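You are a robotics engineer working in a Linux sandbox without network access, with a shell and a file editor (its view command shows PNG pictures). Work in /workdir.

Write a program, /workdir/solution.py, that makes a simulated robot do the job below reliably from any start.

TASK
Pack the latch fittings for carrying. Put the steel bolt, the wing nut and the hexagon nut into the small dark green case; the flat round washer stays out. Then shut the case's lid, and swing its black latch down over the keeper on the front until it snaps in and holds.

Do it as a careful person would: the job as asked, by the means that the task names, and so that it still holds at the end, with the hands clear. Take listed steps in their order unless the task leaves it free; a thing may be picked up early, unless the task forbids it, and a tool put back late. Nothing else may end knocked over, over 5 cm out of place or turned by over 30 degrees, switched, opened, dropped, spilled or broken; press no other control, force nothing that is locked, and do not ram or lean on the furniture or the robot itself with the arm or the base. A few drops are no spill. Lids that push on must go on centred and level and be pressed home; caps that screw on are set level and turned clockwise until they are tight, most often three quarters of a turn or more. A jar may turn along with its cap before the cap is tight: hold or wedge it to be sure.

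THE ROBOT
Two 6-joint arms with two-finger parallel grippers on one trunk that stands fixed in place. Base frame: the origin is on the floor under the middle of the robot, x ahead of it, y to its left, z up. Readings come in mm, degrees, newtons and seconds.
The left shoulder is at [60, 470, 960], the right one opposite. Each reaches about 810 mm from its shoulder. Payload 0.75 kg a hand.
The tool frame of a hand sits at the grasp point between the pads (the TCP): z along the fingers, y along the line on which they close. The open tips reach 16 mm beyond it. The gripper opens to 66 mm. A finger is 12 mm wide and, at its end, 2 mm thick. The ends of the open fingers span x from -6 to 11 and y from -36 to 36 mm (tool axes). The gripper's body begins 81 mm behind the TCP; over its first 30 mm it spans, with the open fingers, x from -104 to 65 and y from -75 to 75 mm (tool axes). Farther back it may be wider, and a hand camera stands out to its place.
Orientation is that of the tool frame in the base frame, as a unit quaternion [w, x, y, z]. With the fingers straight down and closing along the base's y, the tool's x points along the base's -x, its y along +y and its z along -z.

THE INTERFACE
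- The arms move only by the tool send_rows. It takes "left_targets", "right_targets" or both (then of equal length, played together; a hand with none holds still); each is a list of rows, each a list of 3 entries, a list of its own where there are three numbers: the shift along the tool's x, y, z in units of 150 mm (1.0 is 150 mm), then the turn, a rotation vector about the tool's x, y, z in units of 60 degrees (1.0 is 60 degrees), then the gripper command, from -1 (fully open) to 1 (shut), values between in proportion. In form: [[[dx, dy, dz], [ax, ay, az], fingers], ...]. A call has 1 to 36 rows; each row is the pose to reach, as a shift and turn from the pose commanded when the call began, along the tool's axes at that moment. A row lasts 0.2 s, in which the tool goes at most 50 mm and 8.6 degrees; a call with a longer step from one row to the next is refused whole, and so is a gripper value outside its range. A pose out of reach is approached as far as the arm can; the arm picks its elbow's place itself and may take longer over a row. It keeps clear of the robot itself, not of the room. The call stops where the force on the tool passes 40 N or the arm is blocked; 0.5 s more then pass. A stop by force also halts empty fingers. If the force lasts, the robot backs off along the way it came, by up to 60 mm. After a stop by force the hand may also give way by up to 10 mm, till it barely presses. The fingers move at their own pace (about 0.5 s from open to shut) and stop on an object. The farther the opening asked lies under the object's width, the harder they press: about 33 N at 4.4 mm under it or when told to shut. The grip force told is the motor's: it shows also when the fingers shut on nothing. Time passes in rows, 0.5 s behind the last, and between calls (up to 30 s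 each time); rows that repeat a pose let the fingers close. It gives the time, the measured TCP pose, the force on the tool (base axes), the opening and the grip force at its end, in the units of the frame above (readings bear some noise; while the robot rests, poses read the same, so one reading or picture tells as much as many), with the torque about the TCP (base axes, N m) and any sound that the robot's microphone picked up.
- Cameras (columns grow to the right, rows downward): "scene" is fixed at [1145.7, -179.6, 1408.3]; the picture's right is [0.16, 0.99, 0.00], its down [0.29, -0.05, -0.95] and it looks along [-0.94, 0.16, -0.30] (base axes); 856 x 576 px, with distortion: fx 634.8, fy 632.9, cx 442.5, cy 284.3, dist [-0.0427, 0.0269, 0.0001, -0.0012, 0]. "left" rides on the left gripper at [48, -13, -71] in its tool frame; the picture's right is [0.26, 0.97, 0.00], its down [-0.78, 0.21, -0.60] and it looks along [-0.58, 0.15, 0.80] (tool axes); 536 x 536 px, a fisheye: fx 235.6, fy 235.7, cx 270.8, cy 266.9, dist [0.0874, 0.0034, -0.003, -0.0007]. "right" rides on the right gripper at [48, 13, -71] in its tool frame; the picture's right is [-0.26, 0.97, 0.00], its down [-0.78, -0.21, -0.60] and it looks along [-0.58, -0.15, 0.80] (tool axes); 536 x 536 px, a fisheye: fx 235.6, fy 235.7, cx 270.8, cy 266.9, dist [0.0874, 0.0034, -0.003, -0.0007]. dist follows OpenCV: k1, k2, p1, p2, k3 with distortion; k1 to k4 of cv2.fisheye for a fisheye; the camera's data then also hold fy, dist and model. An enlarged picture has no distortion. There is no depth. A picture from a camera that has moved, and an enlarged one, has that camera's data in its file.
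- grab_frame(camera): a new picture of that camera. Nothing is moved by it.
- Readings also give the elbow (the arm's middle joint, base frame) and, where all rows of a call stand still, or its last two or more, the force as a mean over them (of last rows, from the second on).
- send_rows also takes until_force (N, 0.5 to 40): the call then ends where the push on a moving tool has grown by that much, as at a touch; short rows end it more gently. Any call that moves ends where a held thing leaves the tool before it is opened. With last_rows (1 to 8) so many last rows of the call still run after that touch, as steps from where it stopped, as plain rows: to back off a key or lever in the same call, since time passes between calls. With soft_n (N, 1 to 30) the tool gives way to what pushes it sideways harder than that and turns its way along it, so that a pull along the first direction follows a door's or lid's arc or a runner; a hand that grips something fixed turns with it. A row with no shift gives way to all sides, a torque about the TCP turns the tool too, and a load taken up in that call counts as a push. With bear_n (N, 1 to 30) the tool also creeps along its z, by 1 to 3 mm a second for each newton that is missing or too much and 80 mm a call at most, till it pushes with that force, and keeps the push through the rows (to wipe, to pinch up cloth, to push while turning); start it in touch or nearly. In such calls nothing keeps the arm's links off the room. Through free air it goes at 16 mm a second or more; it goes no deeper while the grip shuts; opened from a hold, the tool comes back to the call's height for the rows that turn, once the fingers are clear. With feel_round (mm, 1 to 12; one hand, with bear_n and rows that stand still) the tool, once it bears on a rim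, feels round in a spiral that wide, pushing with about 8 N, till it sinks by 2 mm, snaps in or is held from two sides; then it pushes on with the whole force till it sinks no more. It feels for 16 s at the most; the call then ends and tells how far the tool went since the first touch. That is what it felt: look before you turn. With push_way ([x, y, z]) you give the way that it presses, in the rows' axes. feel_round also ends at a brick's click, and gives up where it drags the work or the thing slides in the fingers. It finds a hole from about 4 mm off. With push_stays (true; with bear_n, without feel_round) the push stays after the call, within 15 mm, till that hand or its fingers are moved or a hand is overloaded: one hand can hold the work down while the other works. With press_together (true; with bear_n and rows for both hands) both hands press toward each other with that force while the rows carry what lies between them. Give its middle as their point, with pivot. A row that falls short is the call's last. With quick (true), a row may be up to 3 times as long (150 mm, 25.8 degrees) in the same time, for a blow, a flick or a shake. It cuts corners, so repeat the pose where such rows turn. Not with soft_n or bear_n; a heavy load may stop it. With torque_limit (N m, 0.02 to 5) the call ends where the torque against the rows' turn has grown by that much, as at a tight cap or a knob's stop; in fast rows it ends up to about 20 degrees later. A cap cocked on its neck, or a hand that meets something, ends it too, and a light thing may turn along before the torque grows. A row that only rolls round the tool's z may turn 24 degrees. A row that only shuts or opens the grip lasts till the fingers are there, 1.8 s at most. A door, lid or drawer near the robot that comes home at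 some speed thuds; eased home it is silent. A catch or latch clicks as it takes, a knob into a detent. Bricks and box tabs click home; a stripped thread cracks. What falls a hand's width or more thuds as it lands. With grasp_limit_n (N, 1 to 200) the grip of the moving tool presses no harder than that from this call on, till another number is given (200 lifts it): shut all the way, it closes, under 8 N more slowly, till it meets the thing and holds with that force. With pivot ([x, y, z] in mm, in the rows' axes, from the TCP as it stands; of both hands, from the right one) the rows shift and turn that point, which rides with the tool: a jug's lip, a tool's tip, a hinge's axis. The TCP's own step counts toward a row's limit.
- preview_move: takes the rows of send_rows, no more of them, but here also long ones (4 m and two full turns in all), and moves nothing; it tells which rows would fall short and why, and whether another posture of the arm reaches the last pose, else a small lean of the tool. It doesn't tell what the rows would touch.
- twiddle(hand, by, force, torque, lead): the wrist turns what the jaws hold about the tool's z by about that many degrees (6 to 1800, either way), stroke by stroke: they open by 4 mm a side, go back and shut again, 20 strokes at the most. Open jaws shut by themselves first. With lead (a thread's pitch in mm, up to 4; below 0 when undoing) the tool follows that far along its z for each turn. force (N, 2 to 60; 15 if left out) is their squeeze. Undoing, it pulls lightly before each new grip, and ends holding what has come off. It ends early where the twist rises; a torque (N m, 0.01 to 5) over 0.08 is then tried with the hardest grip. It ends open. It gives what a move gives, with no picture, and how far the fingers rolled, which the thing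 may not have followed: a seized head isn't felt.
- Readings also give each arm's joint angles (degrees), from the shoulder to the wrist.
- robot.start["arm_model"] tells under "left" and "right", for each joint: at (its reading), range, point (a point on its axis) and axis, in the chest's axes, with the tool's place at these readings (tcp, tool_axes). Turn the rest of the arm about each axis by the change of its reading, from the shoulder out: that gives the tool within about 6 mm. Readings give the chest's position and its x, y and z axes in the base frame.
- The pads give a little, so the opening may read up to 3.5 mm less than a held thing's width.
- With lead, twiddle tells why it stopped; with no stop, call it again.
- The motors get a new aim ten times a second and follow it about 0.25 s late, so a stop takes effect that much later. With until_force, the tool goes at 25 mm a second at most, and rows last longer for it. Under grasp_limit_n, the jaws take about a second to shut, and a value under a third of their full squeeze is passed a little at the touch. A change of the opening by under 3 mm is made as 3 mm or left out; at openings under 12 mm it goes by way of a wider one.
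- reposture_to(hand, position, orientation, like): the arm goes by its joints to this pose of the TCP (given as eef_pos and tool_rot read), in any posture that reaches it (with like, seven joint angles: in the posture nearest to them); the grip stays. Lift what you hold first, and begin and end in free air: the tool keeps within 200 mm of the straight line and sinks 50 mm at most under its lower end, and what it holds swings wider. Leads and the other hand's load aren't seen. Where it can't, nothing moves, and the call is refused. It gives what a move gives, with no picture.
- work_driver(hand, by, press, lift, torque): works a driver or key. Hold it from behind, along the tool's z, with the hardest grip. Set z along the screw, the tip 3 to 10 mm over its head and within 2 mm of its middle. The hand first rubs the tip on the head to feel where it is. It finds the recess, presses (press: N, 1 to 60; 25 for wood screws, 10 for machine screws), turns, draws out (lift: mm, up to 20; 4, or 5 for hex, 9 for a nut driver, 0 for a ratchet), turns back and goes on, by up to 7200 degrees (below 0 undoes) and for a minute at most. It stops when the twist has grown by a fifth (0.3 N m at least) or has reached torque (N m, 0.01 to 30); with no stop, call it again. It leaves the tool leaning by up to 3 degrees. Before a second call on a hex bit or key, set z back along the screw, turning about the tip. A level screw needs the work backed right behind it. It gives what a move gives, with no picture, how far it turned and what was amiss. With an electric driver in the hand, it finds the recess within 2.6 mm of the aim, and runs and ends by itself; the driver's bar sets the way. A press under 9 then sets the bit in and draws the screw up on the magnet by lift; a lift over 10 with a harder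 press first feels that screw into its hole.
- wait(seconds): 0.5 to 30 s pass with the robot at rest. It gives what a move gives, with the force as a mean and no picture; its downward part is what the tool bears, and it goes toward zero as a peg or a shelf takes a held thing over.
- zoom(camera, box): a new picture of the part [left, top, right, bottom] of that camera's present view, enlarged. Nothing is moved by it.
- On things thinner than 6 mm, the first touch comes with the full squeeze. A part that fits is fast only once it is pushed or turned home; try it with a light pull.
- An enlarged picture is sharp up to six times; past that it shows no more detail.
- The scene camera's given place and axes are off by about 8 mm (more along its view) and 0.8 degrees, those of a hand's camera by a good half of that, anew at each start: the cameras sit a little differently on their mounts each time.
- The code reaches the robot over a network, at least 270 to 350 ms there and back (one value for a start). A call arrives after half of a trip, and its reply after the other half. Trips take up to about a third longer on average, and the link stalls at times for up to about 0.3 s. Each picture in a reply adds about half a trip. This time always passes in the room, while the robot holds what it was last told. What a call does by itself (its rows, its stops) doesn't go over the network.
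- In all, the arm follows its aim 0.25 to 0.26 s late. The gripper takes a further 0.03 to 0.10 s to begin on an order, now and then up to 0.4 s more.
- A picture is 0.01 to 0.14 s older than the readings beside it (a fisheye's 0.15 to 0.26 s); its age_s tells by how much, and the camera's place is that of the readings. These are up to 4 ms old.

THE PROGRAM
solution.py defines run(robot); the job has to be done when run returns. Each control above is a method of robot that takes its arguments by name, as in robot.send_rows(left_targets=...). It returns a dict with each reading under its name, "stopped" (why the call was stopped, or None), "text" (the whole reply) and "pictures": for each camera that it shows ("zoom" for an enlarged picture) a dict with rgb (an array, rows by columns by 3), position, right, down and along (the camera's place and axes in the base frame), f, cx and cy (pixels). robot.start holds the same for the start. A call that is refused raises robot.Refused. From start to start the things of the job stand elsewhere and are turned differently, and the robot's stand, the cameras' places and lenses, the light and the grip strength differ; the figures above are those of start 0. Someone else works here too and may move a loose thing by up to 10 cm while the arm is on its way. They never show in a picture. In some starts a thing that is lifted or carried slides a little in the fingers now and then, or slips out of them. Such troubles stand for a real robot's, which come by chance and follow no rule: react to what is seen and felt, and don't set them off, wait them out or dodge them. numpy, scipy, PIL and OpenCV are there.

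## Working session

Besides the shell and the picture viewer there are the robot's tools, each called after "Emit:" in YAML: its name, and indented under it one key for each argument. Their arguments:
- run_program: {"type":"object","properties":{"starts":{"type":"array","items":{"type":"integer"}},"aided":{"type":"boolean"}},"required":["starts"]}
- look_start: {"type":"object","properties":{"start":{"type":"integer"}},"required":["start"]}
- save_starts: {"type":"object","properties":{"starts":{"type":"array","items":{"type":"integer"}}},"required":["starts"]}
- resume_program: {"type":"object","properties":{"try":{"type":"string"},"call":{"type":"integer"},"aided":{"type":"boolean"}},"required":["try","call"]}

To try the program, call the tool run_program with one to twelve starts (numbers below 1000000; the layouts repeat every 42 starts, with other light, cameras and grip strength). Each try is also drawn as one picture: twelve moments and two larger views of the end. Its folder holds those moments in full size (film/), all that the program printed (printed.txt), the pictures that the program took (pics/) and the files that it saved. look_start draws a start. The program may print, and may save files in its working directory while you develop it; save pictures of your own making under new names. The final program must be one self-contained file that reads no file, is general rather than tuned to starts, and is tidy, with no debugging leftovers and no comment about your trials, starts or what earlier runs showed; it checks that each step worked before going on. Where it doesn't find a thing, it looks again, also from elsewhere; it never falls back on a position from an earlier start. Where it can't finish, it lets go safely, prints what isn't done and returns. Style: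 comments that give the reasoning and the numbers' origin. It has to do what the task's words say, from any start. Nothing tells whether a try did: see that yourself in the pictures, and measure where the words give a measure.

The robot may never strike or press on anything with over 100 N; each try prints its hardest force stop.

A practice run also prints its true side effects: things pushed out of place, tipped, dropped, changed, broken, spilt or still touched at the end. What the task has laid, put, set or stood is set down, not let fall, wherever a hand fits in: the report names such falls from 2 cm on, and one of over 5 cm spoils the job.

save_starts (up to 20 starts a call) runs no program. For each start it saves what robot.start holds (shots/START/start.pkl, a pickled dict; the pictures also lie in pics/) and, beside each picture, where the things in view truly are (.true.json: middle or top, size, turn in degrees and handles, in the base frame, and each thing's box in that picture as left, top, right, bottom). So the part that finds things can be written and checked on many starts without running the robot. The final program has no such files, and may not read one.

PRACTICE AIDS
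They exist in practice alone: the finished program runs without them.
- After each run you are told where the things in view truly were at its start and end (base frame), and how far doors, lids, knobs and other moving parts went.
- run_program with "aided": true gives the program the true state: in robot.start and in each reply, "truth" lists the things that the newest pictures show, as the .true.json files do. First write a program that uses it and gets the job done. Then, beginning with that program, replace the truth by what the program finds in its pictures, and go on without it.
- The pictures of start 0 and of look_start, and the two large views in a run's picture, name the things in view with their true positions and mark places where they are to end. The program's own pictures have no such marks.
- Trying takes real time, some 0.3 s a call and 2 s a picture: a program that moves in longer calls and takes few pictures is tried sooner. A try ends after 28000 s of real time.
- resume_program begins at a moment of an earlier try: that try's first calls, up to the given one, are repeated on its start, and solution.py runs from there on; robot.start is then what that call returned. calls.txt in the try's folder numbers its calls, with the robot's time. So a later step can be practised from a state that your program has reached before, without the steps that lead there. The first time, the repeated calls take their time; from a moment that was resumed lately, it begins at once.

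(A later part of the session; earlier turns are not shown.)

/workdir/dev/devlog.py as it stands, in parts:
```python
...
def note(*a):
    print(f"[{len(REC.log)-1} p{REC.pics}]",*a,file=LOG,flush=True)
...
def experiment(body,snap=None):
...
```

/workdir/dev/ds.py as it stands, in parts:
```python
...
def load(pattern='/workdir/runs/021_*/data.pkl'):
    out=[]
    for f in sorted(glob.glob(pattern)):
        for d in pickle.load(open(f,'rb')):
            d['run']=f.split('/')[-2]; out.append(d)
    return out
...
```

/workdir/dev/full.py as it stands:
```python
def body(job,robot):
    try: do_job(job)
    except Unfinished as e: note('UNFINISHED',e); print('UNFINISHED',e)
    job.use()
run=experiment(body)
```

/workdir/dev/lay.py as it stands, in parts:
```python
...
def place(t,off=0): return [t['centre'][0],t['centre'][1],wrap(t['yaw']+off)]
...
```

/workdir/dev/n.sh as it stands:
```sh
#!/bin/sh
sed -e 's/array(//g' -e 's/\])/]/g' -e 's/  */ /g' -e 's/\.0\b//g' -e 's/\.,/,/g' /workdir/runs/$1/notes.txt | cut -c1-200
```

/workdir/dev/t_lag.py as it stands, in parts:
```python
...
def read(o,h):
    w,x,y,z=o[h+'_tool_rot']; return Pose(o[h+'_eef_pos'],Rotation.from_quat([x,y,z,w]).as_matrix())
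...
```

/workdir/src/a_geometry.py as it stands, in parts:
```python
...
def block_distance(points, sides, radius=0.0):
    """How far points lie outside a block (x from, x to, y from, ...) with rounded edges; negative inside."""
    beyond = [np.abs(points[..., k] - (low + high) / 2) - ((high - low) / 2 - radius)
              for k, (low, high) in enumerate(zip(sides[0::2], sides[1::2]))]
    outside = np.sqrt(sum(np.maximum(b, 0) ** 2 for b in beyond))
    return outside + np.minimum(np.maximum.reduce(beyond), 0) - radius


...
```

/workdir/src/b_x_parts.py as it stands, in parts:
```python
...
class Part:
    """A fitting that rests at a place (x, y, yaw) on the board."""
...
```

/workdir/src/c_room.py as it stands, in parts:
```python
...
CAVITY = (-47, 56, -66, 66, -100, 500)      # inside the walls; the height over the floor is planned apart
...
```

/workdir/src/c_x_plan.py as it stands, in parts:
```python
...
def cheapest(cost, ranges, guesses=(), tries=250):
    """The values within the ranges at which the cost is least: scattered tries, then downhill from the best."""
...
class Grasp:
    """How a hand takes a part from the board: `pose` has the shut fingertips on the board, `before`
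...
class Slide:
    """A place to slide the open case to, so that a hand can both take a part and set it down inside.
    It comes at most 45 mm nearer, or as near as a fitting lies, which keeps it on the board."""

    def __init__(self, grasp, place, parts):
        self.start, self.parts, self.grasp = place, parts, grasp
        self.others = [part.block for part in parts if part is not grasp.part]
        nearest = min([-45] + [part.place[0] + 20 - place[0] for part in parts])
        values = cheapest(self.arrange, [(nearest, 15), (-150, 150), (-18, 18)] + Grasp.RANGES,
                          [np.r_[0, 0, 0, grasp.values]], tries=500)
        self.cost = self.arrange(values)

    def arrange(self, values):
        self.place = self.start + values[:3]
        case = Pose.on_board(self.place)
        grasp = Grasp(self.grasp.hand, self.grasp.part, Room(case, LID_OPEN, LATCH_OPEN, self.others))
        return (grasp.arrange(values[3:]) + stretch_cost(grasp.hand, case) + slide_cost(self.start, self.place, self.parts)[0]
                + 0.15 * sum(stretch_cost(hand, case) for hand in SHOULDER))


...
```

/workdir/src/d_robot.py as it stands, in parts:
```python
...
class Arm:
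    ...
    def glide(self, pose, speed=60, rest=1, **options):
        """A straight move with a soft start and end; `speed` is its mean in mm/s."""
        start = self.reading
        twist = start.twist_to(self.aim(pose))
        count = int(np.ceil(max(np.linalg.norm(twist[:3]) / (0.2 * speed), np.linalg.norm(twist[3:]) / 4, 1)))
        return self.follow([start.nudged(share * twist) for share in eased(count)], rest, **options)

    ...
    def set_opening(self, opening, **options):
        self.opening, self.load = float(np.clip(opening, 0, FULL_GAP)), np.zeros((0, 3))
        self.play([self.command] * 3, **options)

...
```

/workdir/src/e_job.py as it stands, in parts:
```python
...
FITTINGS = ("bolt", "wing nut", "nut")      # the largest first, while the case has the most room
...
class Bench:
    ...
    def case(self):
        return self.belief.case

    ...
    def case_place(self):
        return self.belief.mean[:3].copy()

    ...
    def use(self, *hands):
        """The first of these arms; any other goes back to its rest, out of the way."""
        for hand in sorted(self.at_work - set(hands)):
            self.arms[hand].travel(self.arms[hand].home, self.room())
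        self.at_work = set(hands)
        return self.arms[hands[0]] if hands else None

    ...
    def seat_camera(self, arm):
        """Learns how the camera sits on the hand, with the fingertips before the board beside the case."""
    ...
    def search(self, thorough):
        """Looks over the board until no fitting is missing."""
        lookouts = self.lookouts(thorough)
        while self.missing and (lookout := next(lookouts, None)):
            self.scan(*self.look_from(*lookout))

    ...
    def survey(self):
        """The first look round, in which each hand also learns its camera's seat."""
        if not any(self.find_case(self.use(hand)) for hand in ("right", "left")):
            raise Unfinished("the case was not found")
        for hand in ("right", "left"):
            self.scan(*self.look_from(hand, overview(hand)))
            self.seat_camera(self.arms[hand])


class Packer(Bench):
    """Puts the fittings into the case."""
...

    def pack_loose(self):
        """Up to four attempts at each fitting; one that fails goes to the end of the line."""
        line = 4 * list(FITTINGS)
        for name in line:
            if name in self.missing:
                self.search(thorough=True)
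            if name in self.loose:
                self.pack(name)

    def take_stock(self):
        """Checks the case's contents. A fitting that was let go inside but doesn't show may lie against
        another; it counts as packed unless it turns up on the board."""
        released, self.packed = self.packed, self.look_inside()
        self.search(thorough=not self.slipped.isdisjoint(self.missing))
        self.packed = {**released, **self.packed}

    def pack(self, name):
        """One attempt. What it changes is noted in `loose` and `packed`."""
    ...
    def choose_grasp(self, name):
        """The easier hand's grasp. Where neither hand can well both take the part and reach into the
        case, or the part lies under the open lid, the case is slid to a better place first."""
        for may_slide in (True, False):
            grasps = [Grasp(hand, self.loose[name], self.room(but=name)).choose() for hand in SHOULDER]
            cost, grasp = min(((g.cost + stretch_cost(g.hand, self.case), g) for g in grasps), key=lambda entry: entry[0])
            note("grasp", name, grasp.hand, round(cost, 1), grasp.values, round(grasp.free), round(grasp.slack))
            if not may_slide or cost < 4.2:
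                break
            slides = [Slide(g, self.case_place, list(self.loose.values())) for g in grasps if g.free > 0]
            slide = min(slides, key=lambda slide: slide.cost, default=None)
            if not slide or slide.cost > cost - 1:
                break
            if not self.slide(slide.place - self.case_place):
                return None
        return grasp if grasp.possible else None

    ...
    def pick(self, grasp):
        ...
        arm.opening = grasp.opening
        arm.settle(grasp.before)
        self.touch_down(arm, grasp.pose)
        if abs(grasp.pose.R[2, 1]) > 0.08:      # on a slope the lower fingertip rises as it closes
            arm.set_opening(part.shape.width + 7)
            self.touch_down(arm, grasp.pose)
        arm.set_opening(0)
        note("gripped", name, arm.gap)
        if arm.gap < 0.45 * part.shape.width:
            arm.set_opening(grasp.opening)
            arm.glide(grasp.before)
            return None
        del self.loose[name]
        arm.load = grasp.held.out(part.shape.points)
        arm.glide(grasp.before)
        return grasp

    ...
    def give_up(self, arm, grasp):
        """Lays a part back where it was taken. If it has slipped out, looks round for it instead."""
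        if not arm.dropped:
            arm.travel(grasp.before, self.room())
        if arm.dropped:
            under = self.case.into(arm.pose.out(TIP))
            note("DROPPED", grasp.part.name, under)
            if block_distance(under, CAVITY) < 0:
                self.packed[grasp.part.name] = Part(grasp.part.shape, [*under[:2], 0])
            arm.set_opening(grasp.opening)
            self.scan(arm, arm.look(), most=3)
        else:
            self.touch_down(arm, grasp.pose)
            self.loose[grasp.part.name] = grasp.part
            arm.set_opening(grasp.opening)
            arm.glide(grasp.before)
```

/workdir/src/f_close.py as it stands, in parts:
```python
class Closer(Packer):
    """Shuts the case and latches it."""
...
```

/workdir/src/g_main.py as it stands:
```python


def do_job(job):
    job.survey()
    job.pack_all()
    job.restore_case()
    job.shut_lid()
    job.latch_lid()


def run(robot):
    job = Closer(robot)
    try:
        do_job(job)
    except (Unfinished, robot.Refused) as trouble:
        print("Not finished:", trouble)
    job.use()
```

```bash
cd /workdir && python - <<'EOF'
p='src/e_job.py'; s=open(p).read()

a=s.index('    def pack_loose(self)'); b=s.index('    def take_stock(self)')
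s=s[:a]+'''    def pack_loose(self):
        """Up to five attempts at each fitting that isn't known to be in the case."""
        for name in FITTINGS:
            for _ in range(5):
                if name in self.missing:
                    self.search(thorough=True)
                if name not in self.loose:
                    break
                self.pack(name)

'''+s[b:]

s=s.replace('''            self.seat_camera(self.arms[hand])

''','''            self.seat_camera(self.arms[hand])
        self.search(thorough=True)

''')

s=s.replace('''            slides = [Slide(g, self.case_place, list(self.loose.values())) for g in grasps if g.free > 0]
''','''            # The case stays on the board if it comes 45 mm nearer than it stood, or as near as a part lay.
            least_x = min(self.case_place[0] - self.slid[0] - 45, self.nearest_x + 20)
            slides = [Slide(g, self.case_place, list(self.loose.values()), least_x) for g in grasps if g.free > 0]
''')

s=s.replace('''        if arm.gap < 0.45 * part.shape.width:
            arm.set_opening(grasp.opening)
            arm.glide(grasp.before)
            return None
        del self.loose[name]
''','''        if not 0.45 * part.shape.width < arm.gap < 20:      # all three are narrower than the washer
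            arm.set_opening(grasp.opening)
            arm.glide(grasp.before)
            return None
        del self.loose[name]
        self.packed.pop(name, None)
''')

s=s.replace('''            if block_distance(under, CAVITY) < 0:
                self.packed[grasp.part.name] = Part(grasp.part.shape, [*under[:2], 0])
''','''            if block_distance(under, CAVITY) < 40:      # the hand stops a little beyond where it fell
                self.packed[grasp.part.name] = Part(grasp.part.shape, [*np.clip(under[:2], -40, 40), 0])
                self.slipped.add(grasp.part.name)
''')
open(p,'w').write(s)

p='src/c_x_plan.py'; s=open(p).read()
s=s.replace('''    """A place to slide the open case to, so that a hand can both take a part and set it down inside.
    It comes at most 45 mm nearer, or as near as a fitting lies, which keeps it on the board."""

    def __init__(self, grasp, place, parts):
''','''    """A place to slide the open case to, so that a hand can both take a part and set it down inside."""

    def __init__(self, grasp, place, parts, least_x):
''')
s=s.replace('''        nearest = min([-45] + [part.place[0] + 20 - place[0] for part in parts])
        values = cheapest(self.arrange, [(nearest, 15), (-150, 150), (-18, 18)] + Grasp.RANGES,
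''','''        values = cheapest(self.arrange, [(min(least_x - place[0], 0), 15), (-150, 150), (-18, 18)] + Grasp.RANGES,
''')
open(p,'w').write(s)

open('src/g_main.py','w').write('''

def run(robot):
    job = Closer(robot)
    steps = [("finding the things", job.survey), ("packing the fittings", job.pack_all),
             ("shutting the lid", job.shut_lid), ("snapping the latch in", job.latch_lid)]
    try:
        while steps:
            steps[0][1]()
            del steps[0]
    except (Unfinished, robot.Refused) as trouble:
        print(f"Stopped, since {trouble}. Not done: {', '.join(name for name, _ in steps)}.")
    job.use()       # a step that ends early has laid down what it held; the hands go back to their rest
''')
open('dev/full.py','w').write('''_run=run
def body(job,robot):
    try:
        for step in (job.survey,job.pack_all,job.shut_lid,job.latch_lid): step()
    except Unfinished as e: note('UNFINISHED',e); print('UNFINISHED',e)
    job.use()
run=experiment(body)
''')
EOF
grep -n "Slide(" dev/*.py; cat dev/t_plan.py; dev/build.sh dev/devlog.py dev/full.py
```

```text
dev/t_plan.py:17:            sl=min([Slide(x,at,list(loose.values())) for x in G if x.free>0],key=lambda x:x.cost)
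exec(open('/workdir/dev/lay.py').read().split("if __name__")[0])
import time
SH={'bolt':SHAPES[0],'wing nut':SHAPES[1],'nut':SHAPES[3],'washer':SHAPES[5]}
def world(s):
    T=layout(s); T.setdefault('washer',{'centre':[500,-160 if T['small case']['centre'][1]<30 else -110],'yaw':0})
    return np.array(place(T['small case'],90)),{n:Part(SH[n],place(T[n])) for n in SH if n in T}
if __name__=='__main__':
  for s in map(int,sys.argv[1:]):
    at,loose=world(s); packed=[]; out=[]; t=time.time()
    for n in ('bolt','wing nut','nut'):
        p=loose[n]
        for k in range(2):
            case=Pose.on_board(at); room=Room(case,105,80,[q.block for q in loose.values() if q is not p])
            G=sorted([Grasp(h,p,room).choose() for h in ('left','right')],key=lambda g:g.cost+stretch_cost(g.hand,case)); g=G[0]
            c=g.cost+stretch_cost(g.hand,case)
            if k or c<4.5: break
            sl=min([Slide(x,at,list(loose.values())) for x in G if x.free>0],key=lambda x:x.cost)
            if sl.cost>c-1: break
            out.append(f'SLIDE{(sl.place-at).round().astype(int)} {c:.1f}>{sl.cost:.1f}'); at=sl.place
        loose.pop(n); pl=Placing(g,room,packed,n!='nut')
        packed.append(pl.rest)
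        out.append(f"{n[:4]} {g.hand[0]} {g.cost:.1f}{'' if g.possible else ' NO'} > {pl.cost:.1f} f{pl.free:.0f} s{pl.slack:.0f} d{pl.fall:.0f} a{pl.apart:.0f}{'' if pl.possible else ' NO'}")
    print(s,' | '.join(out),round(time.time()-t),flush=True)
```

Emit:
run_program:
  starts: [21,22,35,34,8,33,13,26,38,41,19,40]
  aided: true

```text
start 21: the program ran to its end; ended at 411 s after 162 calls; force stops 0; side effects: none; picture: runs/032_start21/film.png
truly, at the start (base frame, mm): bolt middle [466.0, 53.0, 930.0], turned -27.0 degrees; small case middle [527.0, -88.0, 958.0], turned -95.0 degrees; wing nut middle [349.0, -224.0, 931.0], turned 122.0 degrees; nut middle [582.0, 155.0, 925.0], turned 106.0 degrees; small case lid middle [629.0, -97.0, 1054.0], turned to 105.0 degrees (shut 0.0, open 105.0); small case latch middle [648.0, -99.0, 1139.0], turned to 80.0 degrees (shut 0.0, open 80.0); glue spreader middle [625.0, 505.0, 1021.0], turned -65.0 degrees; cut-off glue bottle middle [625.0, 505.0, 885.0], turned -90.0 degrees; used sanding disc middle [585.0, 355.0, 851.0], turned -90.0 degrees; laminate chip middle [440.0, -415.0, 751.0], turned -30.0 degrees; grinder pad middle [585.0, 355.0, 844.0], turned to 0.0 degrees (shut 0.0, open 360.0)
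truly, at the end (base frame, mm): small case middle [516.0, -72.0, 958.0], turned -96.0 degrees; small case lid middle [521.0, -73.0, 1015.0], turned to -0.0 degrees (shut 0.0, open 105.0); small case latch middle [448.0, -65.0, 987.0], turned to 0.0 degrees (shut 0.0, open 80.0); glue spreader middle [625.0, 505.0, 1021.0], turned -65.0 degrees; washer middle [550.0, -260.0, 922.0], turned -90.0 degrees; laminate chip middle [440.0, -415.0, 751.0], turned -30.0 degrees; cut-off glue bottle middle [625.0, 505.0, 885.0], turned -90.0 degrees
truly, parts that move: small case lid turns from 0 (shut) to 105 (open) degrees: 105 at the start, -0 to 105 on the way, -0 at the end; small case latch turns from 0 (shut) to 80 (open) degrees: 80 at the start, -0 to 80 on the way, 0 at the end; grinder pad turns from 0 (shut) to 360 (open) degrees: 0 at the start, 0 to 0 on the way, 0 at the end
['bolt', 'wing nut', 'nut'] ['click'] 163 58 834

start 22: the program ran to its end; ended at 441 s after 159 calls; force stops 0; side effects: none; picture: runs/032_start22/film.png
truly, at the start (base frame, mm): bolt middle [541.0, 174.0, 930.0], turned 42.0 degrees; small case middle [456.0, -83.0, 958.0], turned -94.0 degrees; wing nut middle [639.0, -202.0, 931.0], turned 122.0 degrees; nut middle [675.0, 222.0, 925.0], turned -177.0 degrees; small case lid middle [559.0, -91.0, 1054.0], turned to 105.0 degrees (shut 0.0, open 105.0); small case latch middle [577.0, -92.0, 1139.0], turned to 80.0 degrees (shut 0.0, open 80.0); glue spreader middle [675.0, 555.0, 1021.0], turned -65.0 degrees
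truly, at the end (base frame, mm): bolt middle [462.0, -52.0, 934.0], turned -4.0 degrees; small case middle [451.0, -66.0, 958.0], turned -94.0 degrees; wing nut middle [474.0, -84.0, 935.0], turned -10.0 degrees; nut middle [477.0, -62.0, 933.0], turned 179.0 degrees; small case lid middle [456.0, -66.0, 1015.0], turned to -0.0 degrees (shut 0.0, open 105.0); small case latch middle [383.0, -62.0, 987.0], turned to -0.0 degrees (shut 0.0, open 80.0); glue spreader middle [675.0, 555.0, 1021.0], turned -65.0 degrees
truly, parts that move: small case lid turns from 0 (shut) to 105 (open) degrees: 105 at the start, -0 to 105 on the way, -0 at the end; small case latch turns from 0 (shut) to 80 (open) degrees: 80 at the start, -0 to 80 on the way, -0 at the end; grinder pad turns from 0 (shut) to 360 (open) degrees: 0 at the start, 0 to 0 on the way, 0 at the end
['bolt', 'wing nut', 'nut'] ['click'] 160 50 905

start 35: the program ran to its end; ended at 664 s after 249 calls; force stops 0; side effects: none; picture: runs/032_start35/film.png
truly, at the start (base frame, mm): bolt middle [388.0, 264.0, 930.0], turned -88.0 degrees; small case middle [435.0, 50.0, 958.0], turned -90.0 degrees; wing nut middle [529.0, -116.0, 931.0], turned -77.0 degrees; nut middle [630.0, 212.0, 925.0], turned -16.0 degrees; small case lid middle [538.0, 50.0, 1054.0], turned to 105.0 degrees (shut 0.0, open 105.0); small case latch middle [556.0, 50.0, 1139.0], turned to 80.0 degrees (shut 0.0, open 80.0); glue spreader middle [575.0, 655.0, 1021.0], turned -65.0 degrees; used sanding disc middle [535.0, 505.0, 851.0], turned -90.0 degrees; grinder pad middle [535.0, 505.0, 844.0], turned to 0.0 degrees (shut 0.0, open 360.0); cut-off glue bottle middle [575.0, 655.0, 885.0],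 turned -90.0 degrees
truly, at the end (base frame, mm): small case middle [432.0, 35.0, 958.0], turned -91.0 degrees; small case lid middle [437.0, 35.0, 1015.0], turned to -0.0 degrees (shut 0.0, open 105.0); small case latch middle [364.0, 36.0, 987.0], turned to -0.0 degrees (shut 0.0, open 80.0); glue spreader middle [575.0, 655.0, 1021.0], turned -65.0 degrees; used sanding disc middle [535.0, 505.0, 851.0], turned -90.0 degrees; grinder pad middle [535.0, 505.0, 844.0], turned to 0.0 degrees (shut 0.0, open 360.0); cut-off glue bottle middle [575.0, 655.0, 885.0], turned -90.0 degrees
truly, parts that move: small case lid turns from 0 (shut) to 105 (open) degrees: 105 at the start, -0 to 105 on the way, -0 at the end; small case latch turns from 0 (shut) to 80 (open) degrees: 80 at the start, -0 to 80 on the way, -0 at the end; grinder pad turns from 0 (shut) to 360 (open) degrees: 0 at the start, 0 to 0 on the way, 0 at the end
['bolt', 'wing nut', 'nut'] ['click'] 250 133 1236

start 34: the program ran to its end; ended at 350 s after 128 calls; force stops 0; side effects: none; picture: runs/032_start34/film.png
truly, at the start (base frame, mm): bolt middle [528.0, 230.0, 930.0], turned 102.0 degrees; small case middle [454.0, 0.0, 958.0], turned -98.0 degrees; wing nut middle [452.0, -195.0, 931.0], turned 31.0 degrees; nut middle [544.0, 111.0, 925.0], turned 122.0 degrees; small case lid middle [556.0, -14.0, 1054.0], turned to 105.0 degrees (shut 0.0, open 105.0); small case latch middle [574.0, -17.0, 1139.0], turned to 80.0 degrees (shut 0.0, open 80.0); glue spreader middle [625.0, 605.0, 1021.0], turned -65.0 degrees; used sanding disc middle [585.0, 455.0, 851.0], turned -90.0 degrees; grinder pad middle [585.0, 455.0, 844.0], turned to 0.0 degrees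 (shut 0.0, open 360.0)
truly, at the end (base frame, mm): small case middle [460.0, 3.0, 958.0], turned -99.0 degrees; small case lid middle [465.0, 2.0, 1015.0], turned to -0.0 degrees (shut 0.0, open 105.0); small case latch middle [393.0, 13.0, 987.0], turned to -0.0 degrees (shut 0.0, open 80.0); glue spreader middle [625.0, 605.0, 1021.0], turned -65.0 degrees; cut-off glue bottle middle [625.0, 605.0, 885.0], turned -90.0 degrees
truly, parts that move: small case lid turns from 0 (shut) to 105 (open) degrees: 105 at the start, -0 to 105 on the way, -0 at the end; small case latch turns from 0 (shut) to 80 (open) degrees: 80 at the start, -0 to 80 on the way, -0 at the end; grinder pad turns from 0 (shut) to 360 (open) degrees: 0 at the start, 0 to 0 on the way, 0 at the end
['bolt', 'wing nut', 'nut'] ['click'] 129 50 737

start 8: the program ran to its end; ended at 416 s after 150 calls; force stops 0; side effects: none; picture: runs/032_start8/film.png
truly, at the start (base frame, mm): bolt middle [398.0, 199.0, 930.0], turned 74.0 degrees; small case middle [488.0, 61.0, 958.0], turned -91.0 degrees; wing nut middle [325.0, -173.0, 931.0], turned 168.0 degrees; nut middle [394.0, 144.0, 925.0], turned 71.0 degrees; small case lid middle [591.0, 59.0, 1054.0], turned to 105.0 degrees (shut 0.0, open 105.0); small case latch middle [609.0, 58.0, 1139.0], turned to 80.0 degrees (shut 0.0, open 80.0); glue spreader middle [575.0, 655.0, 1021.0], turned -65.0 degrees; used sanding disc middle [535.0, 505.0, 851.0], turned -90.0 degrees; grinder pad middle [535.0, 505.0, 844.0], turned to 0.0 degrees (shut 0.0, open 360.0); cut-off glue bottle middle [575.0, 655.0, 885.0], turned -90.0 degrees
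truly, at the end (base frame, mm): bolt middle [492.0, 81.0, 931.0], turned -171.0 degrees; small case middle [479.0, 50.0, 958.0], turned -91.0 degrees; nut middle [494.0, 47.0, 929.0], turned 159.0 degrees; small case lid middle [484.0, 50.0, 1015.0], turned to -0.0 degrees (shut 0.0, open 105.0); small case latch middle [411.0, 51.0, 987.0], turned to -0.0 degrees (shut 0.0, open 80.0)
truly, parts that move: small case lid turns from 0 (shut) to 105 (open) degrees: 105 at the start, -0 to 105 on the way, -0 at the end; small case latch turns from 0 (shut) to 80 (open) degrees: 80 at the start, -0 to 80 on the way, -0 at the end; grinder pad turns from 0 (shut) to 360 (open) degrees: 0 at the start, 0 to 0 on the way, 0 at the end
['bolt', 'wing nut', 'nut'] ['click'] 151 58 847

start 33: the program ran to its end; ended at 314 s after 126 calls; force stops 0; side effects: none; picture: runs/032_start33/film.png
truly, at the start (base frame, mm): bolt middle [407.0, 265.0, 930.0], turned -115.0 degrees; small case middle [486.0, 29.0, 958.0], turned -88.0 degrees; wing nut middle [358.0, 23.0, 931.0], turned 12.0 degrees; nut middle [580.0, 217.0, 925.0], turned -179.0 degrees; small case lid middle [589.0, 33.0, 1054.0], turned to 105.0 degrees (shut 0.0, open 105.0); small case latch middle [607.0, 33.0, 1139.0], turned to 80.0 degrees (shut 0.0, open 80.0); glue spreader middle [575.0, 655.0, 1021.0], turned -65.0 degrees; used sanding disc middle [535.0, 505.0, 851.0], turned -90.0 degrees; grinder pad middle [535.0, 505.0, 844.0], turned to 0.0 degrees (shut 0.0, open 360.0); cut-off glue bottle middle [575.0, 655.0, 885.0], turned -90.0 degrees
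truly, at the end (base frame, mm): bolt middle [520.0, 25.0, 931.0], turned 10.0 degrees; small case middle [497.0, 27.0, 958.0], turned -89.0 degrees; small case lid middle [502.0, 27.0, 1015.0], turned to -0.0 degrees (shut 0.0, open 105.0); small case latch middle [429.0, 25.0, 987.0], turned to -0.0 degrees (shut 0.0, open 80.0); glue spreader middle [575.0, 655.0, 1021.0], turned -65.0 degrees; used sanding disc middle [535.0, 505.0, 851.0], turned -90.0 degrees; cut-off glue bottle middle [575.0, 655.0, 885.0], turned -90.0 degrees
truly, parts that move: small case lid turns from 0 (shut) to 105 (open) degrees: 105 at the start, -0 to 105 on the way, -0 at the end; small case latch turns from 0 (shut) to 80 (open) degrees: 80 at the start, -0 to 80 on the way, -0 at the end; grinder pad turns from 0 (shut) to 360 (open) degrees: 0 at the start, 0 to 0 on the way, 0 at the end
['bolt', 'wing nut', 'nut'] ['click'] 127 46 663

start 13: the program ran to its end; ended at 330 s after 125 calls; force stops 0; side effects: none; picture: runs/032_start13/film.png
truly, at the start (base frame, mm): bolt middle [256.0, 72.0, 930.0], turned 147.0 degrees; small case middle [475.0, -212.0, 958.0], turned -92.0 degrees; wing nut middle [242.0, -279.0, 931.0], turned 27.0 degrees; nut middle [352.0, 60.0, 925.0], turned -42.0 degrees; small case lid middle [578.0, -216.0, 1054.0], turned to 105.0 degrees (shut 0.0, open 105.0); small case latch middle [596.0, -217.0, 1139.0], turned to 80.0 degrees (shut 0.0, open 80.0); glue spreader middle [525.0, 405.0, 1021.0], turned -65.0 degrees; washer middle [450.0, -360.0, 922.0], turned -90.0 degrees; cut-off glue bottle middle [525.0, 405.0, 885.0], turned -90.0 degrees; laminate chip middle [340.0, -515.0, 751.0], turned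 -30.0 degrees; used sanding disc middle [485.0, 255.0, 851.0], turned -90.0 degrees; grinder pad middle [485.0, 255.0, 844.0], turned to 0.0 degrees (shut 0.0, open 360.0); laminate chip middle [440.0, 425.0, 751.0], turned 30.0 degrees; laminate chip middle [425.0, 335.0, 751.0], turned -65.0 degrees; staple gun lever middle [523.0, 742.0, 878.0], turned to -0.0 degrees (shut 0.0, open 24.0)
truly, at the end (base frame, mm): bolt middle [497.0, -224.0, 934.0], turned -13.0 degrees; small case middle [483.0, -205.0, 958.0], turned -98.0 degrees; wing nut middle [490.0, -193.0, 935.0], turned 169.0 degrees; nut middle [466.0, -200.0, 929.0], turned 46.0 degrees; small case lid middle [488.0, -206.0, 1015.0], turned to -0.0 degrees (shut 0.0, open 105.0); small case latch middle [415.0, -196.0, 987.0], turned to -0.0 degrees (shut 0.0, open 80.0); glue spreader middle [525.0, 405.0, 1021.0], turned -65.0 degrees; washer middle [450.0, -360.0, 922.0], turned -90.0 degrees; cut-off glue bottle middle [525.0, 405.0, 885.0], turned -90.0 degrees; used sanding disc middle [485.0, 255.0, 851.0], turned -90.0 degrees; laminate chip middle [340.0, -515.0, 751.0], turned -30.0 degrees
truly, parts that move: small case lid turns from 0 (shut) to 105 (open) degrees: 105 at the start, -0 to 105 on the way, -0 at the end; small case latch turns from 0 (shut) to 80 (open) degrees: 80 at the start, -0 to 80 on the way, -0 at the end; grinder pad turns from 0 (shut) to 360 (open) degrees: 0 at the start, 0 to 0 on the way, 0 at the end; staple gun lever turns from 0 (shut) to 24 (open) degrees: -0 at the start, -0 to -0 on the way, -0 at the end; grinder switch slides from 0 (shut) to 11 (open) mm: 0 at the start, 0 to 0 on the way, 0 at the end
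['bolt', 'wing nut', 'nut'] ['click'] 126 43 704

start 26: the program ran to its end; ended at 368 s after 132 calls; force stops 0; side effects: none; picture: runs/032_start26/film.png
truly, at the start (base frame, mm): bolt middle [396.0, 312.0, 930.0], turned -3.0 degrees; small case middle [515.0, 81.0, 958.0], turned -86.0 degrees; wing nut middle [491.0, -59.0, 931.0], turned 3.0 degrees; nut middle [340.0, 224.0, 925.0], turned 166.0 degrees; small case lid middle [618.0, 88.0, 1054.0], turned to 105.0 degrees (shut 0.0, open 105.0); small case latch middle [636.0, 89.0, 1139.0], turned to 80.0 degrees (shut 0.0, open 80.0); glue spreader middle [575.0, 655.0, 1021.0], turned -65.0 degrees; used sanding disc middle [535.0, 505.0, 851.0], turned -90.0 degrees; grinder pad middle [535.0, 505.0, 844.0], turned to 0.0 degrees (shut 0.0, open 360.0); cut-off glue bottle middle [575.0, 655.0, 885.0], turned -90.0 degrees
truly, at the end (base frame, mm): bolt middle [516.0, 102.0, 931.0], turned -169.0 degrees; small case middle [509.0, 82.0, 958.0], turned -89.0 degrees; wing nut middle [516.0, 58.0, 935.0], turned 170.0 degrees; nut middle [523.0, 73.0, 929.0], turned -118.0 degrees; small case lid middle [514.0, 82.0, 1015.0], turned to -0.0 degrees (shut 0.0, open 105.0); small case latch middle [441.0, 81.0, 987.0], turned to -0.0 degrees (shut 0.0, open 80.0); glue spreader middle [575.0, 655.0, 1021.0], turned -65.0 degrees; cut-off glue bottle middle [575.0, 655.0, 885.0], turned -90.0 degrees
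truly, parts that move: small case lid turns from 0 (shut) to 105 (open) degrees: 105 at the start, -0 to 105 on the way, -0 at the end; small case latch turns from 0 (shut) to 80 (open) degrees: 80 at the start, -0 to 80 on the way, -0 at the end; grinder pad turns from 0 (shut) to 360 (open) degrees: 0 at the start, 0 to 0 on the way, 0 at the end
['bolt', 'wing nut', 'nut'] ['click'] 133 38 791

start 38: the program ran to its end; ended at 544 s after 214 calls; force stops 0; side effects: none; picture: runs/032_start38/film.png
truly, at the start (base frame, mm): bolt middle [326.0, 214.0, 930.0], turned -55.0 degrees; small case middle [492.0, 83.0, 958.0], turned -99.0 degrees; wing nut middle [324.0, -182.0, 931.0], turned 8.0 degrees; nut middle [443.0, 307.0, 925.0], turned 125.0 degrees; small case lid middle [594.0, 66.0, 1054.0], turned to 105.0 degrees (shut 0.0, open 105.0); small case latch middle [612.0, 63.0, 1139.0], turned to 80.0 degrees (shut 0.0, open 80.0); glue spreader middle [575.0, 655.0, 1021.0], turned -65.0 degrees; used sanding disc middle [535.0, 505.0, 851.0], turned -90.0 degrees; grinder pad middle [535.0, 505.0, 844.0], turned to 0.0 degrees (shut 0.0, open 360.0); cut-off glue bottle middle [575.0, 655.0, 885.0], turned -90.0 degrees
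truly, at the end (base frame, mm): small case middle [488.0, 82.0, 958.0], turned -109.0 degrees; small case lid middle [493.0, 80.0, 1015.0], turned to -0.0 degrees (shut 0.0, open 105.0); small case latch middle [424.0, 104.0, 987.0], turned to -0.0 degrees (shut 0.0, open 80.0); glue spreader middle [575.0, 655.0, 1021.0], turned -65.0 degrees; used sanding disc middle [535.0, 505.0, 851.0], turned -90.0 degrees; grinder pad middle [535.0, 505.0, 844.0], turned to 0.0 degrees (shut 0.0, open 360.0); cut-off glue bottle middle [575.0, 655.0, 885.0], turned -90.0 degrees
truly, parts that move: small case lid turns from 0 (shut) to 105 (open) degrees: 105 at the start, -0 to 105 on the way, -0 at the end; small case latch turns from 0 (shut) to 80 (open) degrees: 80 at the start, -0 to 80 on the way, -0 at the end; grinder pad turns from 0 (shut) to 360 (open) degrees: 0 at the start, 0 to 0 on the way, 0 at the end
['bolt', 'wing nut', 'nut'] ['click'] 215 90 1118

start 41: the program ran to its end; ended at 335 s after 134 calls; force stops 0; side effects: none; picture: runs/032_start41/film.png
truly, at the start (base frame, mm): bolt middle [312.0, 235.0, 930.0], turned -8.0 degrees; small case middle [396.0, -57.0, 958.0], turned -87.0 degrees; wing nut middle [292.0, -98.0, 931.0], turned -62.0 degrees; nut middle [334.0, 191.0, 925.0], turned 128.0 degrees; small case lid middle [499.0, -51.0, 1054.0], turned to 105.0 degrees (shut 0.0, open 105.0); small case latch middle [517.0, -50.0, 1139.0], turned to 80.0 degrees (shut 0.0, open 80.0); glue spreader middle [575.0, 655.0, 1021.0], turned -65.0 degrees; used sanding disc middle [535.0, 505.0, 851.0], turned -90.0 degrees; grinder pad middle [535.0, 505.0, 844.0], turned to 0.0 degrees (shut 0.0, open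 360.0); cut-off glue bottle middle [575.0, 655.0, 885.0], turned -90.0 degrees
truly, at the end (base frame, mm): small case middle [405.0, -61.0, 958.0], turned -86.0 degrees; small case lid middle [410.0, -60.0, 1015.0], turned to -0.0 degrees (shut 0.0, open 105.0); small case latch middle [337.0, -66.0, 987.0], turned to -0.0 degrees (shut 0.0, open 80.0); used sanding disc middle [535.0, 505.0, 851.0], turned -90.0 degrees
truly, parts that move: small case lid turns from 0 (shut) to 105 (open) degrees: 105 at the start, -0 to 105 on the way, -0 at the end; small case latch turns from 0 (shut) to 80 (open) degrees: 80 at the start, -0 to 80 on the way, -0 at the end; grinder pad turns from 0 (shut) to 360 (open) degrees: 0 at the start, 0 to 0 on the way, 0 at the end
['bolt', 'wing nut', 'nut'] ['click'] 135 53 721

start 19: the program ran to its end; ended at 348 s after 122 calls; force stops 0; side effects: none; picture: runs/032_start19/film.png
truly, at the start (base frame, mm): bolt middle [315.0, 202.0, 930.0], turned 108.0 degrees; small case middle [445.0, -76.0, 958.0], turned -89.0 degrees; wing nut middle [300.0, -170.0, 931.0], turned -7.0 degrees; nut middle [617.0, 157.0, 925.0], turned 174.0 degrees; small case lid middle [548.0, -74.0, 1054.0], turned to 105.0 degrees (shut 0.0, open 105.0); small case latch middle [566.0, -74.0, 1139.0], turned to 80.0 degrees (shut 0.0, open 80.0); glue spreader middle [575.0, 555.0, 1021.0], turned -65.0 degrees; used sanding disc middle [535.0, 405.0, 851.0], turned -90.0 degrees; grinder pad middle [535.0, 405.0, 844.0], turned to 0.0 degrees (shut 0.0, open 360.0); cut-off glue bottle middle [575.0, 555.0, 885.0], turned -90.0 degrees; washer middle [500.0, -210.0, 922.0], turned -90.0 degrees; laminate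 chip middle [390.0, -365.0, 751.0], turned -30.0 degrees; laminate chip middle [475.0, 485.0, 751.0], turned -65.0 degrees
truly, at the end (base frame, mm): bolt middle [453.0, -31.0, 934.0], turned -1.0 degrees; small case middle [440.0, -60.0, 958.0], turned -88.0 degrees; wing nut middle [444.0, -73.0, 935.0], turned -2.0 degrees; nut middle [445.0, -54.0, 929.0], turned 174.0 degrees; small case lid middle [445.0, -60.0, 1015.0], turned to -0.0 degrees (shut 0.0, open 105.0); small case latch middle [372.0, -62.0, 987.0], turned to -0.0 degrees (shut 0.0, open 80.0); glue spreader middle [575.0, 555.0, 1021.0], turned -65.0 degrees; used sanding disc middle [535.0, 405.0, 851.0], turned -90.0 degrees; grinder pad middle [535.0, 405.0, 844.0], turned to 0.0 degrees (shut 0.0, open 360.0); cut-off glue bottle middle [575.0, 555.0, 885.0], turned -90.0 degrees; washer middle [500.0, -210.0, 922.0], turned -90.0 degrees; laminate chip middle [390.0, -365.0, 751.0], turned -30.0 degrees
truly, parts that move: small case lid turns from 0 (shut) to 105 (open) degrees: 105 at the start, -0 to 105 on the way, -0 at the end; small case latch turns from 0 (shut) to 80 (open) degrees: 80 at the start, -0 to 80 on the way, -0 at the end; grinder pad turns from 0 (shut) to 360 (open) degrees: 0 at the start, 0 to 0 on the way, 0 at the end
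['bolt', 'wing nut', 'nut'] ['click'] 123 31 727

start 40: the program ran to its end; ended at 405 s after 158 calls; force stops 0; side effects: none; picture: runs/032_start40/film.png
truly, at the start (base frame, mm): bolt middle [398.0, 194.0, 930.0], turned 82.0 degrees; small case middle [447.0, 42.0, 958.0], turned -86.0 degrees; wing nut middle [495.0, -203.0, 931.0], turned -98.0 degrees; nut middle [591.0, 232.0, 925.0], turned 124.0 degrees; small case lid middle [550.0, 49.0, 1054.0], turned to 105.0 degrees (shut 0.0, open 105.0); small case latch middle [568.0, 50.0, 1139.0], turned to 80.0 degrees (shut 0.0, open 80.0); glue spreader middle [625.0, 605.0, 1021.0], turned -65.0 degrees; used sanding disc middle [585.0, 455.0, 851.0], turned -90.0 degrees; grinder pad middle [585.0, 455.0, 844.0], turned to 0.0 degrees (shut 0.0, open 360.0)
truly, at the end (base frame, mm): small case middle [443.0, 27.0, 958.0], turned -84.0 degrees; small case lid middle [448.0, 28.0, 1015.0], turned to -0.0 degrees (shut 0.0, open 105.0); small case latch middle [375.0, 20.0, 987.0], turned to -0.0 degrees (shut 0.0, open 80.0)
truly, parts that move: small case lid turns from 0 (shut) to 105 (open) degrees: 105 at the start, -0 to 105 on the way, -0 at the end; small case latch turns from 0 (shut) to 80 (open) degrees: 80 at the start, -0 to 80 on the way, -0 at the end; grinder pad turns from 0 (shut) to 360 (open) degrees: 0 at the start, 0 to 0 on the way, 0 at the end
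['bolt', 'wing nut', 'nut'] ['click'] 159 56 818
```

```bash
cd /workdir && cat > dev/verdict.py <<'EOF'
import pickle,sys,glob,numpy as np
for d in sorted(glob.glob(f'/workdir/runs/{sys.argv[1]}_*')):
    L=pickle.load(open(d+'/log.pkl','rb')); rel={}; first={}; case=None; maxf=0
    for n,kw,o in L:
        T={t['name']:t for t in o.get('truth') or []}
        for k,t in T.items(): first.setdefault(k,t)
        case=T.get('small case',case)
        for k in ('bolt','wing nut','nut','washer'):
            if k in T and case:
                a=np.radians(case['yaw']+90); v=np.subtract(T[k]['centre'],case['centre'])
                rel[k]=(int(v[0]*np.cos(a)+v[1]*np.sin(a)),int(-v[0]*np.sin(a)+v[1]*np.cos(a)),int(T[k]['centre'][2]-921))
                if k=='washer': w=np.linalg.norm(np.subtract(T[k]['centre'],first[k]['centre']))
    inside=all(k in rel and abs(rel[k][0])<60 and abs(rel[k][1])<70 and rel[k][2]<30 for k in ('bolt','wing nut','nut'))
    N=open(d+'/notes.txt').read()
    print(d.split('_')[-1],'IN' if inside else 'OUT?',[rel.get(k) for k in ('bolt','wing nut','nut')],'case moved',round(np.linalg.norm(np.subtract(case['centre'],first['small case']['centre']))),round(case['yaw']-first['small case']['yaw']),'washer',round(w),'slides',N.count(' wall '),'drops',N.count('DROPPED'),'sweeps',N.count(' sweep '),'latch',N.count('] latch '),'thud',N.count('thud'),'exam',N.count('examine'),'calls',len(L))
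EOF
python dev/verdict.py 032; sh dev/n.sh 032_start35 | grep -v "case \(left\|right\) 0 " | cut -c1-150 | head -150
```

```text
start13 IN [(16, -16, 13), (5, 12, 14), (-17, 2, 8)] case moved 11 -6 washer 0 slides 0 drops 0 sweeps 1 latch 1 thud 0 exam 24 calls 126
start19 IN [(14, 28, 13), (3, -13, 14), (5, 5, 8)] case moved 17 1 washer 0 slides 2 drops 0 sweeps 1 latch 1 thud 1 exam 11 calls 123
start21 IN [(20, -1, 13), (34, 41, 10), (31, 17, 12)] case moved 19 -1 washer 0 slides 2 drops 0 sweeps 1 latch 1 thud 1 exam 35 calls 163
start22 IN [(9, 14, 13), (24, -16, 14), (25, 5, 12)] case moved 18 0 washer 0 slides 3 drops 0 sweeps 1 latch 1 thud 0 exam 23 calls 160
start26 IN [(7, 19, 10), (6, -24, 14), (13, -9, 8)] case moved 6 -3 washer 0 slides 2 drops 0 sweeps 1 latch 1 thud 0 exam 18 calls 133
start33 IN [(22, -2, 10), (-5, 19, 9), (33, 37, 8)] case moved 11 -1 washer 0 slides 0 drops 0 sweeps 1 latch 1 thud 1 exam 27 calls 127
start34 IN [(17, 22, 10), (44, -26, 9), (31, -7, 8)] case moved 7 -1 washer 0 slides 0 drops 0 sweeps 1 latch 1 thud 1 exam 30 calls 129
start35 IN [(16, 16, 13), (-23, -4, 10), (44, 0, 8)] case moved 15 -1 washer 0 slides 2 drops 1 sweeps 1 latch 1 thud 2 exam 97 calls 250
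start38 IN [(1, 15, 12), (12, -24, 14), (1, -9, 8)] case moved 4 -10 washer 0 slides 2 drops 0 sweeps 1 latch 1 thud 1 exam 60 calls 215
start40 IN [(-6, 5, 12), (8, -16, 14), (49, 6, 12)] case moved 16 2 washer 1 slides 2 drops 0 sweeps 1 latch 1 thud 1 exam 30 calls 159
start41 IN [(9, 13, 13), (-10, -16, 14), (45, -16, 8)] case moved 10 1 washer 0 slides 0 drops 0 sweeps 1 latch 1 thud 1 exam 32 calls 135
start8 IN [(12, 31, 10), (26, -44, 9), (15, -2, 8)] case moved 14 0 washer 0 slides 2 drops 0 sweeps 1 latch 1 thud 0 exam 35 calls 151
[2 p1] case right 100 [(105, 240, 265)] (0, [ -1.3, -1.4, 1.7, -0.3, 0.2, 0. , -12.4, 46.2, -0.4])
[5 p3] examine right [ 532.5 -114.5] [('wing nut', False, 6.3, [ 528.5, -118.8, 102.7]), ('washer', False, 6.1, [ 499.3, -112.3, -1.6])]
[6 p4] examine right [574.5 59.5] []
[7 p5] examine right [385.5 236.5] []
[8 p6] examine right [376.5 115. ] []
[9 p7] examine right [ 660. -323.] []
[10 p8] examine right [ 453. -129.5] []
[11 p9] examine right [ 663. -221.] []
[13 p10] mount right [-2.2 2.5 3.9 -0.3 -0.3 0.1] 167 182
[17 p12] examine left [631.5 203.5] [('nut', False, 4.3, [624.1, 206.8, 46.7])]
[18 p13] examine left [378. 280.] [('bolt', False, 5.6, [379.7, 265.2, 273.2])]
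[20 p14] mount left [ 5.3 0.9 -5.4 -0.2 -0.3 0.1] 174 182
[20 p14] case left 25 [(105, 53, 53)] (1, [-0.1, -0. , -3.5, 0.3, 0.2, 0. , -1.5, 3.2, -1.4])
[20 p14] grasp bolt left 0.3 [93.3 0. -0. ] 50 34
[22 p15] examine left [379.7 265.2] [('bolt', False, 6.4, [378.6, 269.1, 272.3])]
[24 p15] touch 5 [-2.4 -1.3 -2.4] 2.4
[25 p15] gripped bolt 8.4
[26 p15] placing 0.6 [35.5 6.6 10.7 99. ] [ 5.5 15.5 -0.6]
[29 p16] TRUE bolt [388, 264, 930] -> [448, 58, 1029] -2 10
[33 p16] down [-0.3 0.4 -1.7] 8.4
[34 p16] packed bolt
[35 p16] grasp wing nut right 9.6 [ 89.8 -45.5 20.2] 36 6
[38 p17] TRUE bolt [448, 58, 1029] -> [451, 67, 934] 0 0
[41 p17] wall 3.4 [-45. -59.9 1.1] [ 3.9 3.4 -0.5]
[45 p18] TRUE bolt [451, 67, 934] -> [406, 10, 934] 1 0
[45 p18] TRUE small case [435, 50, 958] -> [389, -7, 958] -89 0
[45 p18] slid [-46.2 -56.5 0.6]
[45 p18] grasp wing nut right 4.6 [ 88.7 -45.6 21. ] 37 6
[48 p19] examine right [ 528.5 -118.8] []
[50 p21] examine right [517.5 -66.5] []
[51 p22] examine right [634.5 248.5] [('nut', False, 4.3, [628.5, 211.8, 41.9])]
[52 p23] examine right [ 549. -204.5] []
[53 p24] examine right [ 504. -185.] []
[57 p26] examine left [579. 382.] []
[58 p27] examine left [324. 373.] []
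[59 p28] examine left [696. 271.] []
[60 p29] examine left [436.5 373. ] []
[61 p30] examine left [ 259.5 -131. ] []
[62 p31] examine left [396. 373.] []
[63 p32] examine left [700.5 203.5] []
[67 p34] examine right [ 531. -120.5] [('washer', False, 6.7, [ 498.1, -118.2, -2.7]), ('wing nut', False, 6.2, [ 527.1, -124.4, 102.6])]
[67 p34] grasp wing nut right 4.5 [ 90.1 -45.6 21.1] 36 6
[69 p35] examine right [ 527.1 -124.4] [('wing nut', False, 4.1, [ 524.8, -124.2, 103.6])]
[71 p35] touch 5 [-5. 1.5 -1.6] 4.9
[73 p35] touch 5 [-3.2 0.3 -0.6] 2.6
[74 p35] gripped wing nut 12.5
[75 p35] placing 0.5 [39.4 6.7 10.7 8.7] [ 25.4 -15. 178.5]
[77 p35] DROPPED wing nut [ 12. -18. 106.9]
[78 p35] REPLY None ['heard: thud']
[79 p36] TRUE wing nut [529, -116, 931] -> [366, -12, 931] 91 90
[79 p36] grasp nut left 1.3 [-13.5 -23.8 -0.1] 39 28
[83 p37] examine left [624.1 206.8] [('nut', False, 5.2, [626.8, 204.5, 46. ])]
[85 p37] touch 5 [-1.3 -0.4 0.2] 0.4
[86 p37] gripped nut 15.6
[87 p37] placing 3.1 [32.5 5.8 18.9 -5.4] [ 7.4 -5. -130.6]
[90 p38] TRUE nut [630, 212, 925] -> [393, -6, 1024] 170 37
[92 p38] down [ 1.5 2.2 -0.5] 15.6
[93 p38] packed nut
[98 p39] TRUE nut [393, -6, 1024] -> [434, -6, 929] 72 180
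[99 p40] inside [('bolt', False, 5.8, [ 9.3, 16.4]), ('nut', False, 4.9, [44.4, 0.3])]
[103 p42] examine left [576. 385.] []
[104 p43] examine left [322.5 376. ] []
[105 p44] examine left [648. 370.] []
[106 p45] examine left [435. 376.] []
[107 p46] examine left [ 261. -131.] []
[108 p47] examine left [394.5 374.5] []
[112 p49] examine right [517.5 -18.5] []
[113 p50] examine right [ 567. -222.5] []
[114 p51] examine right [ 658.5 -320. ] []
[115 p52] examine right [331.5 53.5] []
[116 p53] examine right [ 663. -221.] []
[117 p54] examine right [ 384. -138.5] []
[118 p55] examine right [438. -87.5] []
[121 p57] examine right [439.5 -86. ] []
[122 p58] examine right [516. 373.] []
[123 p59] examine right [690. 382.] []
[124 p60] examine right [580.5 374.5] []
[125 p61] examine right [ 544.5 -153.5] []
[128 p62] case left 25 [(105, 65, 76)] (8, [ 1. , -1.7, -0.6, 1.5, 0.8, 0.1, 0.3, -1.8, 1.4])
[129 p63] examine left [250.5 86.5] []
[130 p64] examine left [250.5 124. ] []
[131 p65] examine left [387. 100.] []
[132 p66] examine left [246. 154.] []
[133 p67] examine left [244.5 197.5] []
[134 p68] examine left [382.5 71.5] []
[135 p69] examine left [343.5 64. ] []
[138 p70] case right 25 [(105, 50, 75)] (11, [-1.8, 0.1, -8.9, -1.1, -0.3, -0.2, -0.8, 1.1, -2.9])
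[139 p71] examine right [ 628.5 -209. ] []
[140 p72] examine right [439.5 -89. ] []
[141 p73] examine right [ 387. -141.5] []
[145 p74] case left 25 [(105, 59, 88)] (4, [-0.4, 0.8, 5.1, 0.2, -0.9, 0.1, 1.8, 3.4, -2. ])
[146 p75] examine left [244.5 79. ] []
[147 p76] examine left [244.5 142. ] []
[148 p77] examine left [327. 41.5] []
[149 p78] examine left [229.5 -0.5] []
[153 p79] case left 25 [(105, 8, 12)] (0, [-0.1, -0. , -0. , -0. , 0. , 0. , 2.7, 1.5, -0.7])
[154 p80] examine left [240. 230.5] []
[155 p81] examine left [523.5 134.5] []
[156 p82] examine left [459. 142.] []
[157 p83] examine left [508.5 367. ] []
[158 p84] examine left [601.5 377.5] []
[159 p85] examine left [430.5 155.5] []
[160 p86] examine left [451.5 47.5] []
[163 p87] case right 25 [(105, 0, 0)] 0
[164 p88] examine right [ 652.5 -452. ] []
[165 p89] examine right [ 384. -143.] []
[166 p90] examine right [ 607.5 -215. ] []
[167 p91] examine right [435. -99.5] []
[168 p92] examine right [ 432. -120.5] []
[171 p93] case left 25 [(105, 0, 0)] 0
[172 p94] examine left [606. 20.5] []
[173 p95] examine left [ 676.5 -191. ] []
[174 p96] examine left [558. 143.5] []
[175 p97] examine left [564. 79.] []
[176 p98] examine left [595.5 83.5] []
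[177 p99] examine left [550.5 32.5] []
[180 p101] examine left [585. 398.5] []
[181 p102] examine left [445.5 389.5] []
[182 p103] examine left [652.5 371.5] []
[183 p104] examine left [391.5 359.5] []
[184 p105] examine left [366. 355.] []
[185 p106] examine left [550.5 397. ] []
[186 p107] examine left [220.5 269.5] []
[189 p109] examine left [ 561. -399.5] []
[190 p110] examine left [234. 307.] []
[191 p111] examine left [256.5 343. ] []
[192 p112] examine left [316.5 358. ] []
[193 p113] examine left [568.5 370. ] []
[194 p114] examine left [387. 358.] []
[195 p115] examine left [654. 374.5] []
[199 p117] examine right [534. 367.] []
[200 p118] examine right [673.5 379. ] []
[201 p119] examine right [ 660. -212.] [('wing nut', False, 3.4, [ 622.9, -209.1, 6.3])]
[202 p120] examine right [ 559.5 -221. ] []
[203 p121] examine right [ 286.5 -119. ] []
[204 p122] examine right [ 654. -308.] []
[205 p123] examine right [ 387. -141.5] []
[205 p123] grasp wing nut right 0.3 [ 6.7 -24. 0.5] 39 27
[207 p124] examine right [ 622.9 -209.1] []
[213 p126] wall 3.4 [39.2 47.8 -0.5] [-0.4 1. -1.3]
[217 p127] TRUE bolt [406, 10, 934] -> [441, 54, 934] -2 0
[217 p127] TRUE small case [390, -7, 958] -> [424, 38, 958] -93 0
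[217 p127] TRUE wing nut [366, -12, 931] -> [399, 35, 931] 88 90
[217 p127] TRUE nut [434, -6, 929] -> [468, 37, 929] 68 180
[217 p127] slid [-11.4 -11.1 -2.9]
[217 p127] sweep left 0.2 37 14 [ 14.8 8.8 -19.9 9.7]
[225 p129] REPLY None ['heard: thud']
[227 p130] latch left [(0, 43, 6), (0, 50, 12)]
[238 p133] squeeze 0 ([-77, -5, 45.], [ 4, 23, -3.]) ([62, -1, 85.], [-17, 10, -1.]) [427, 38, 958] -92 t0 lid -0 latch 5.7
[239 p133] squeeze 5 ([-73, -9, 47.], [-3, -2, -5.]) ([58, -4, 83.], [-4, 5, 4.]) [431, 38, 958] -92 t0 lid -0 latch 5.4
```

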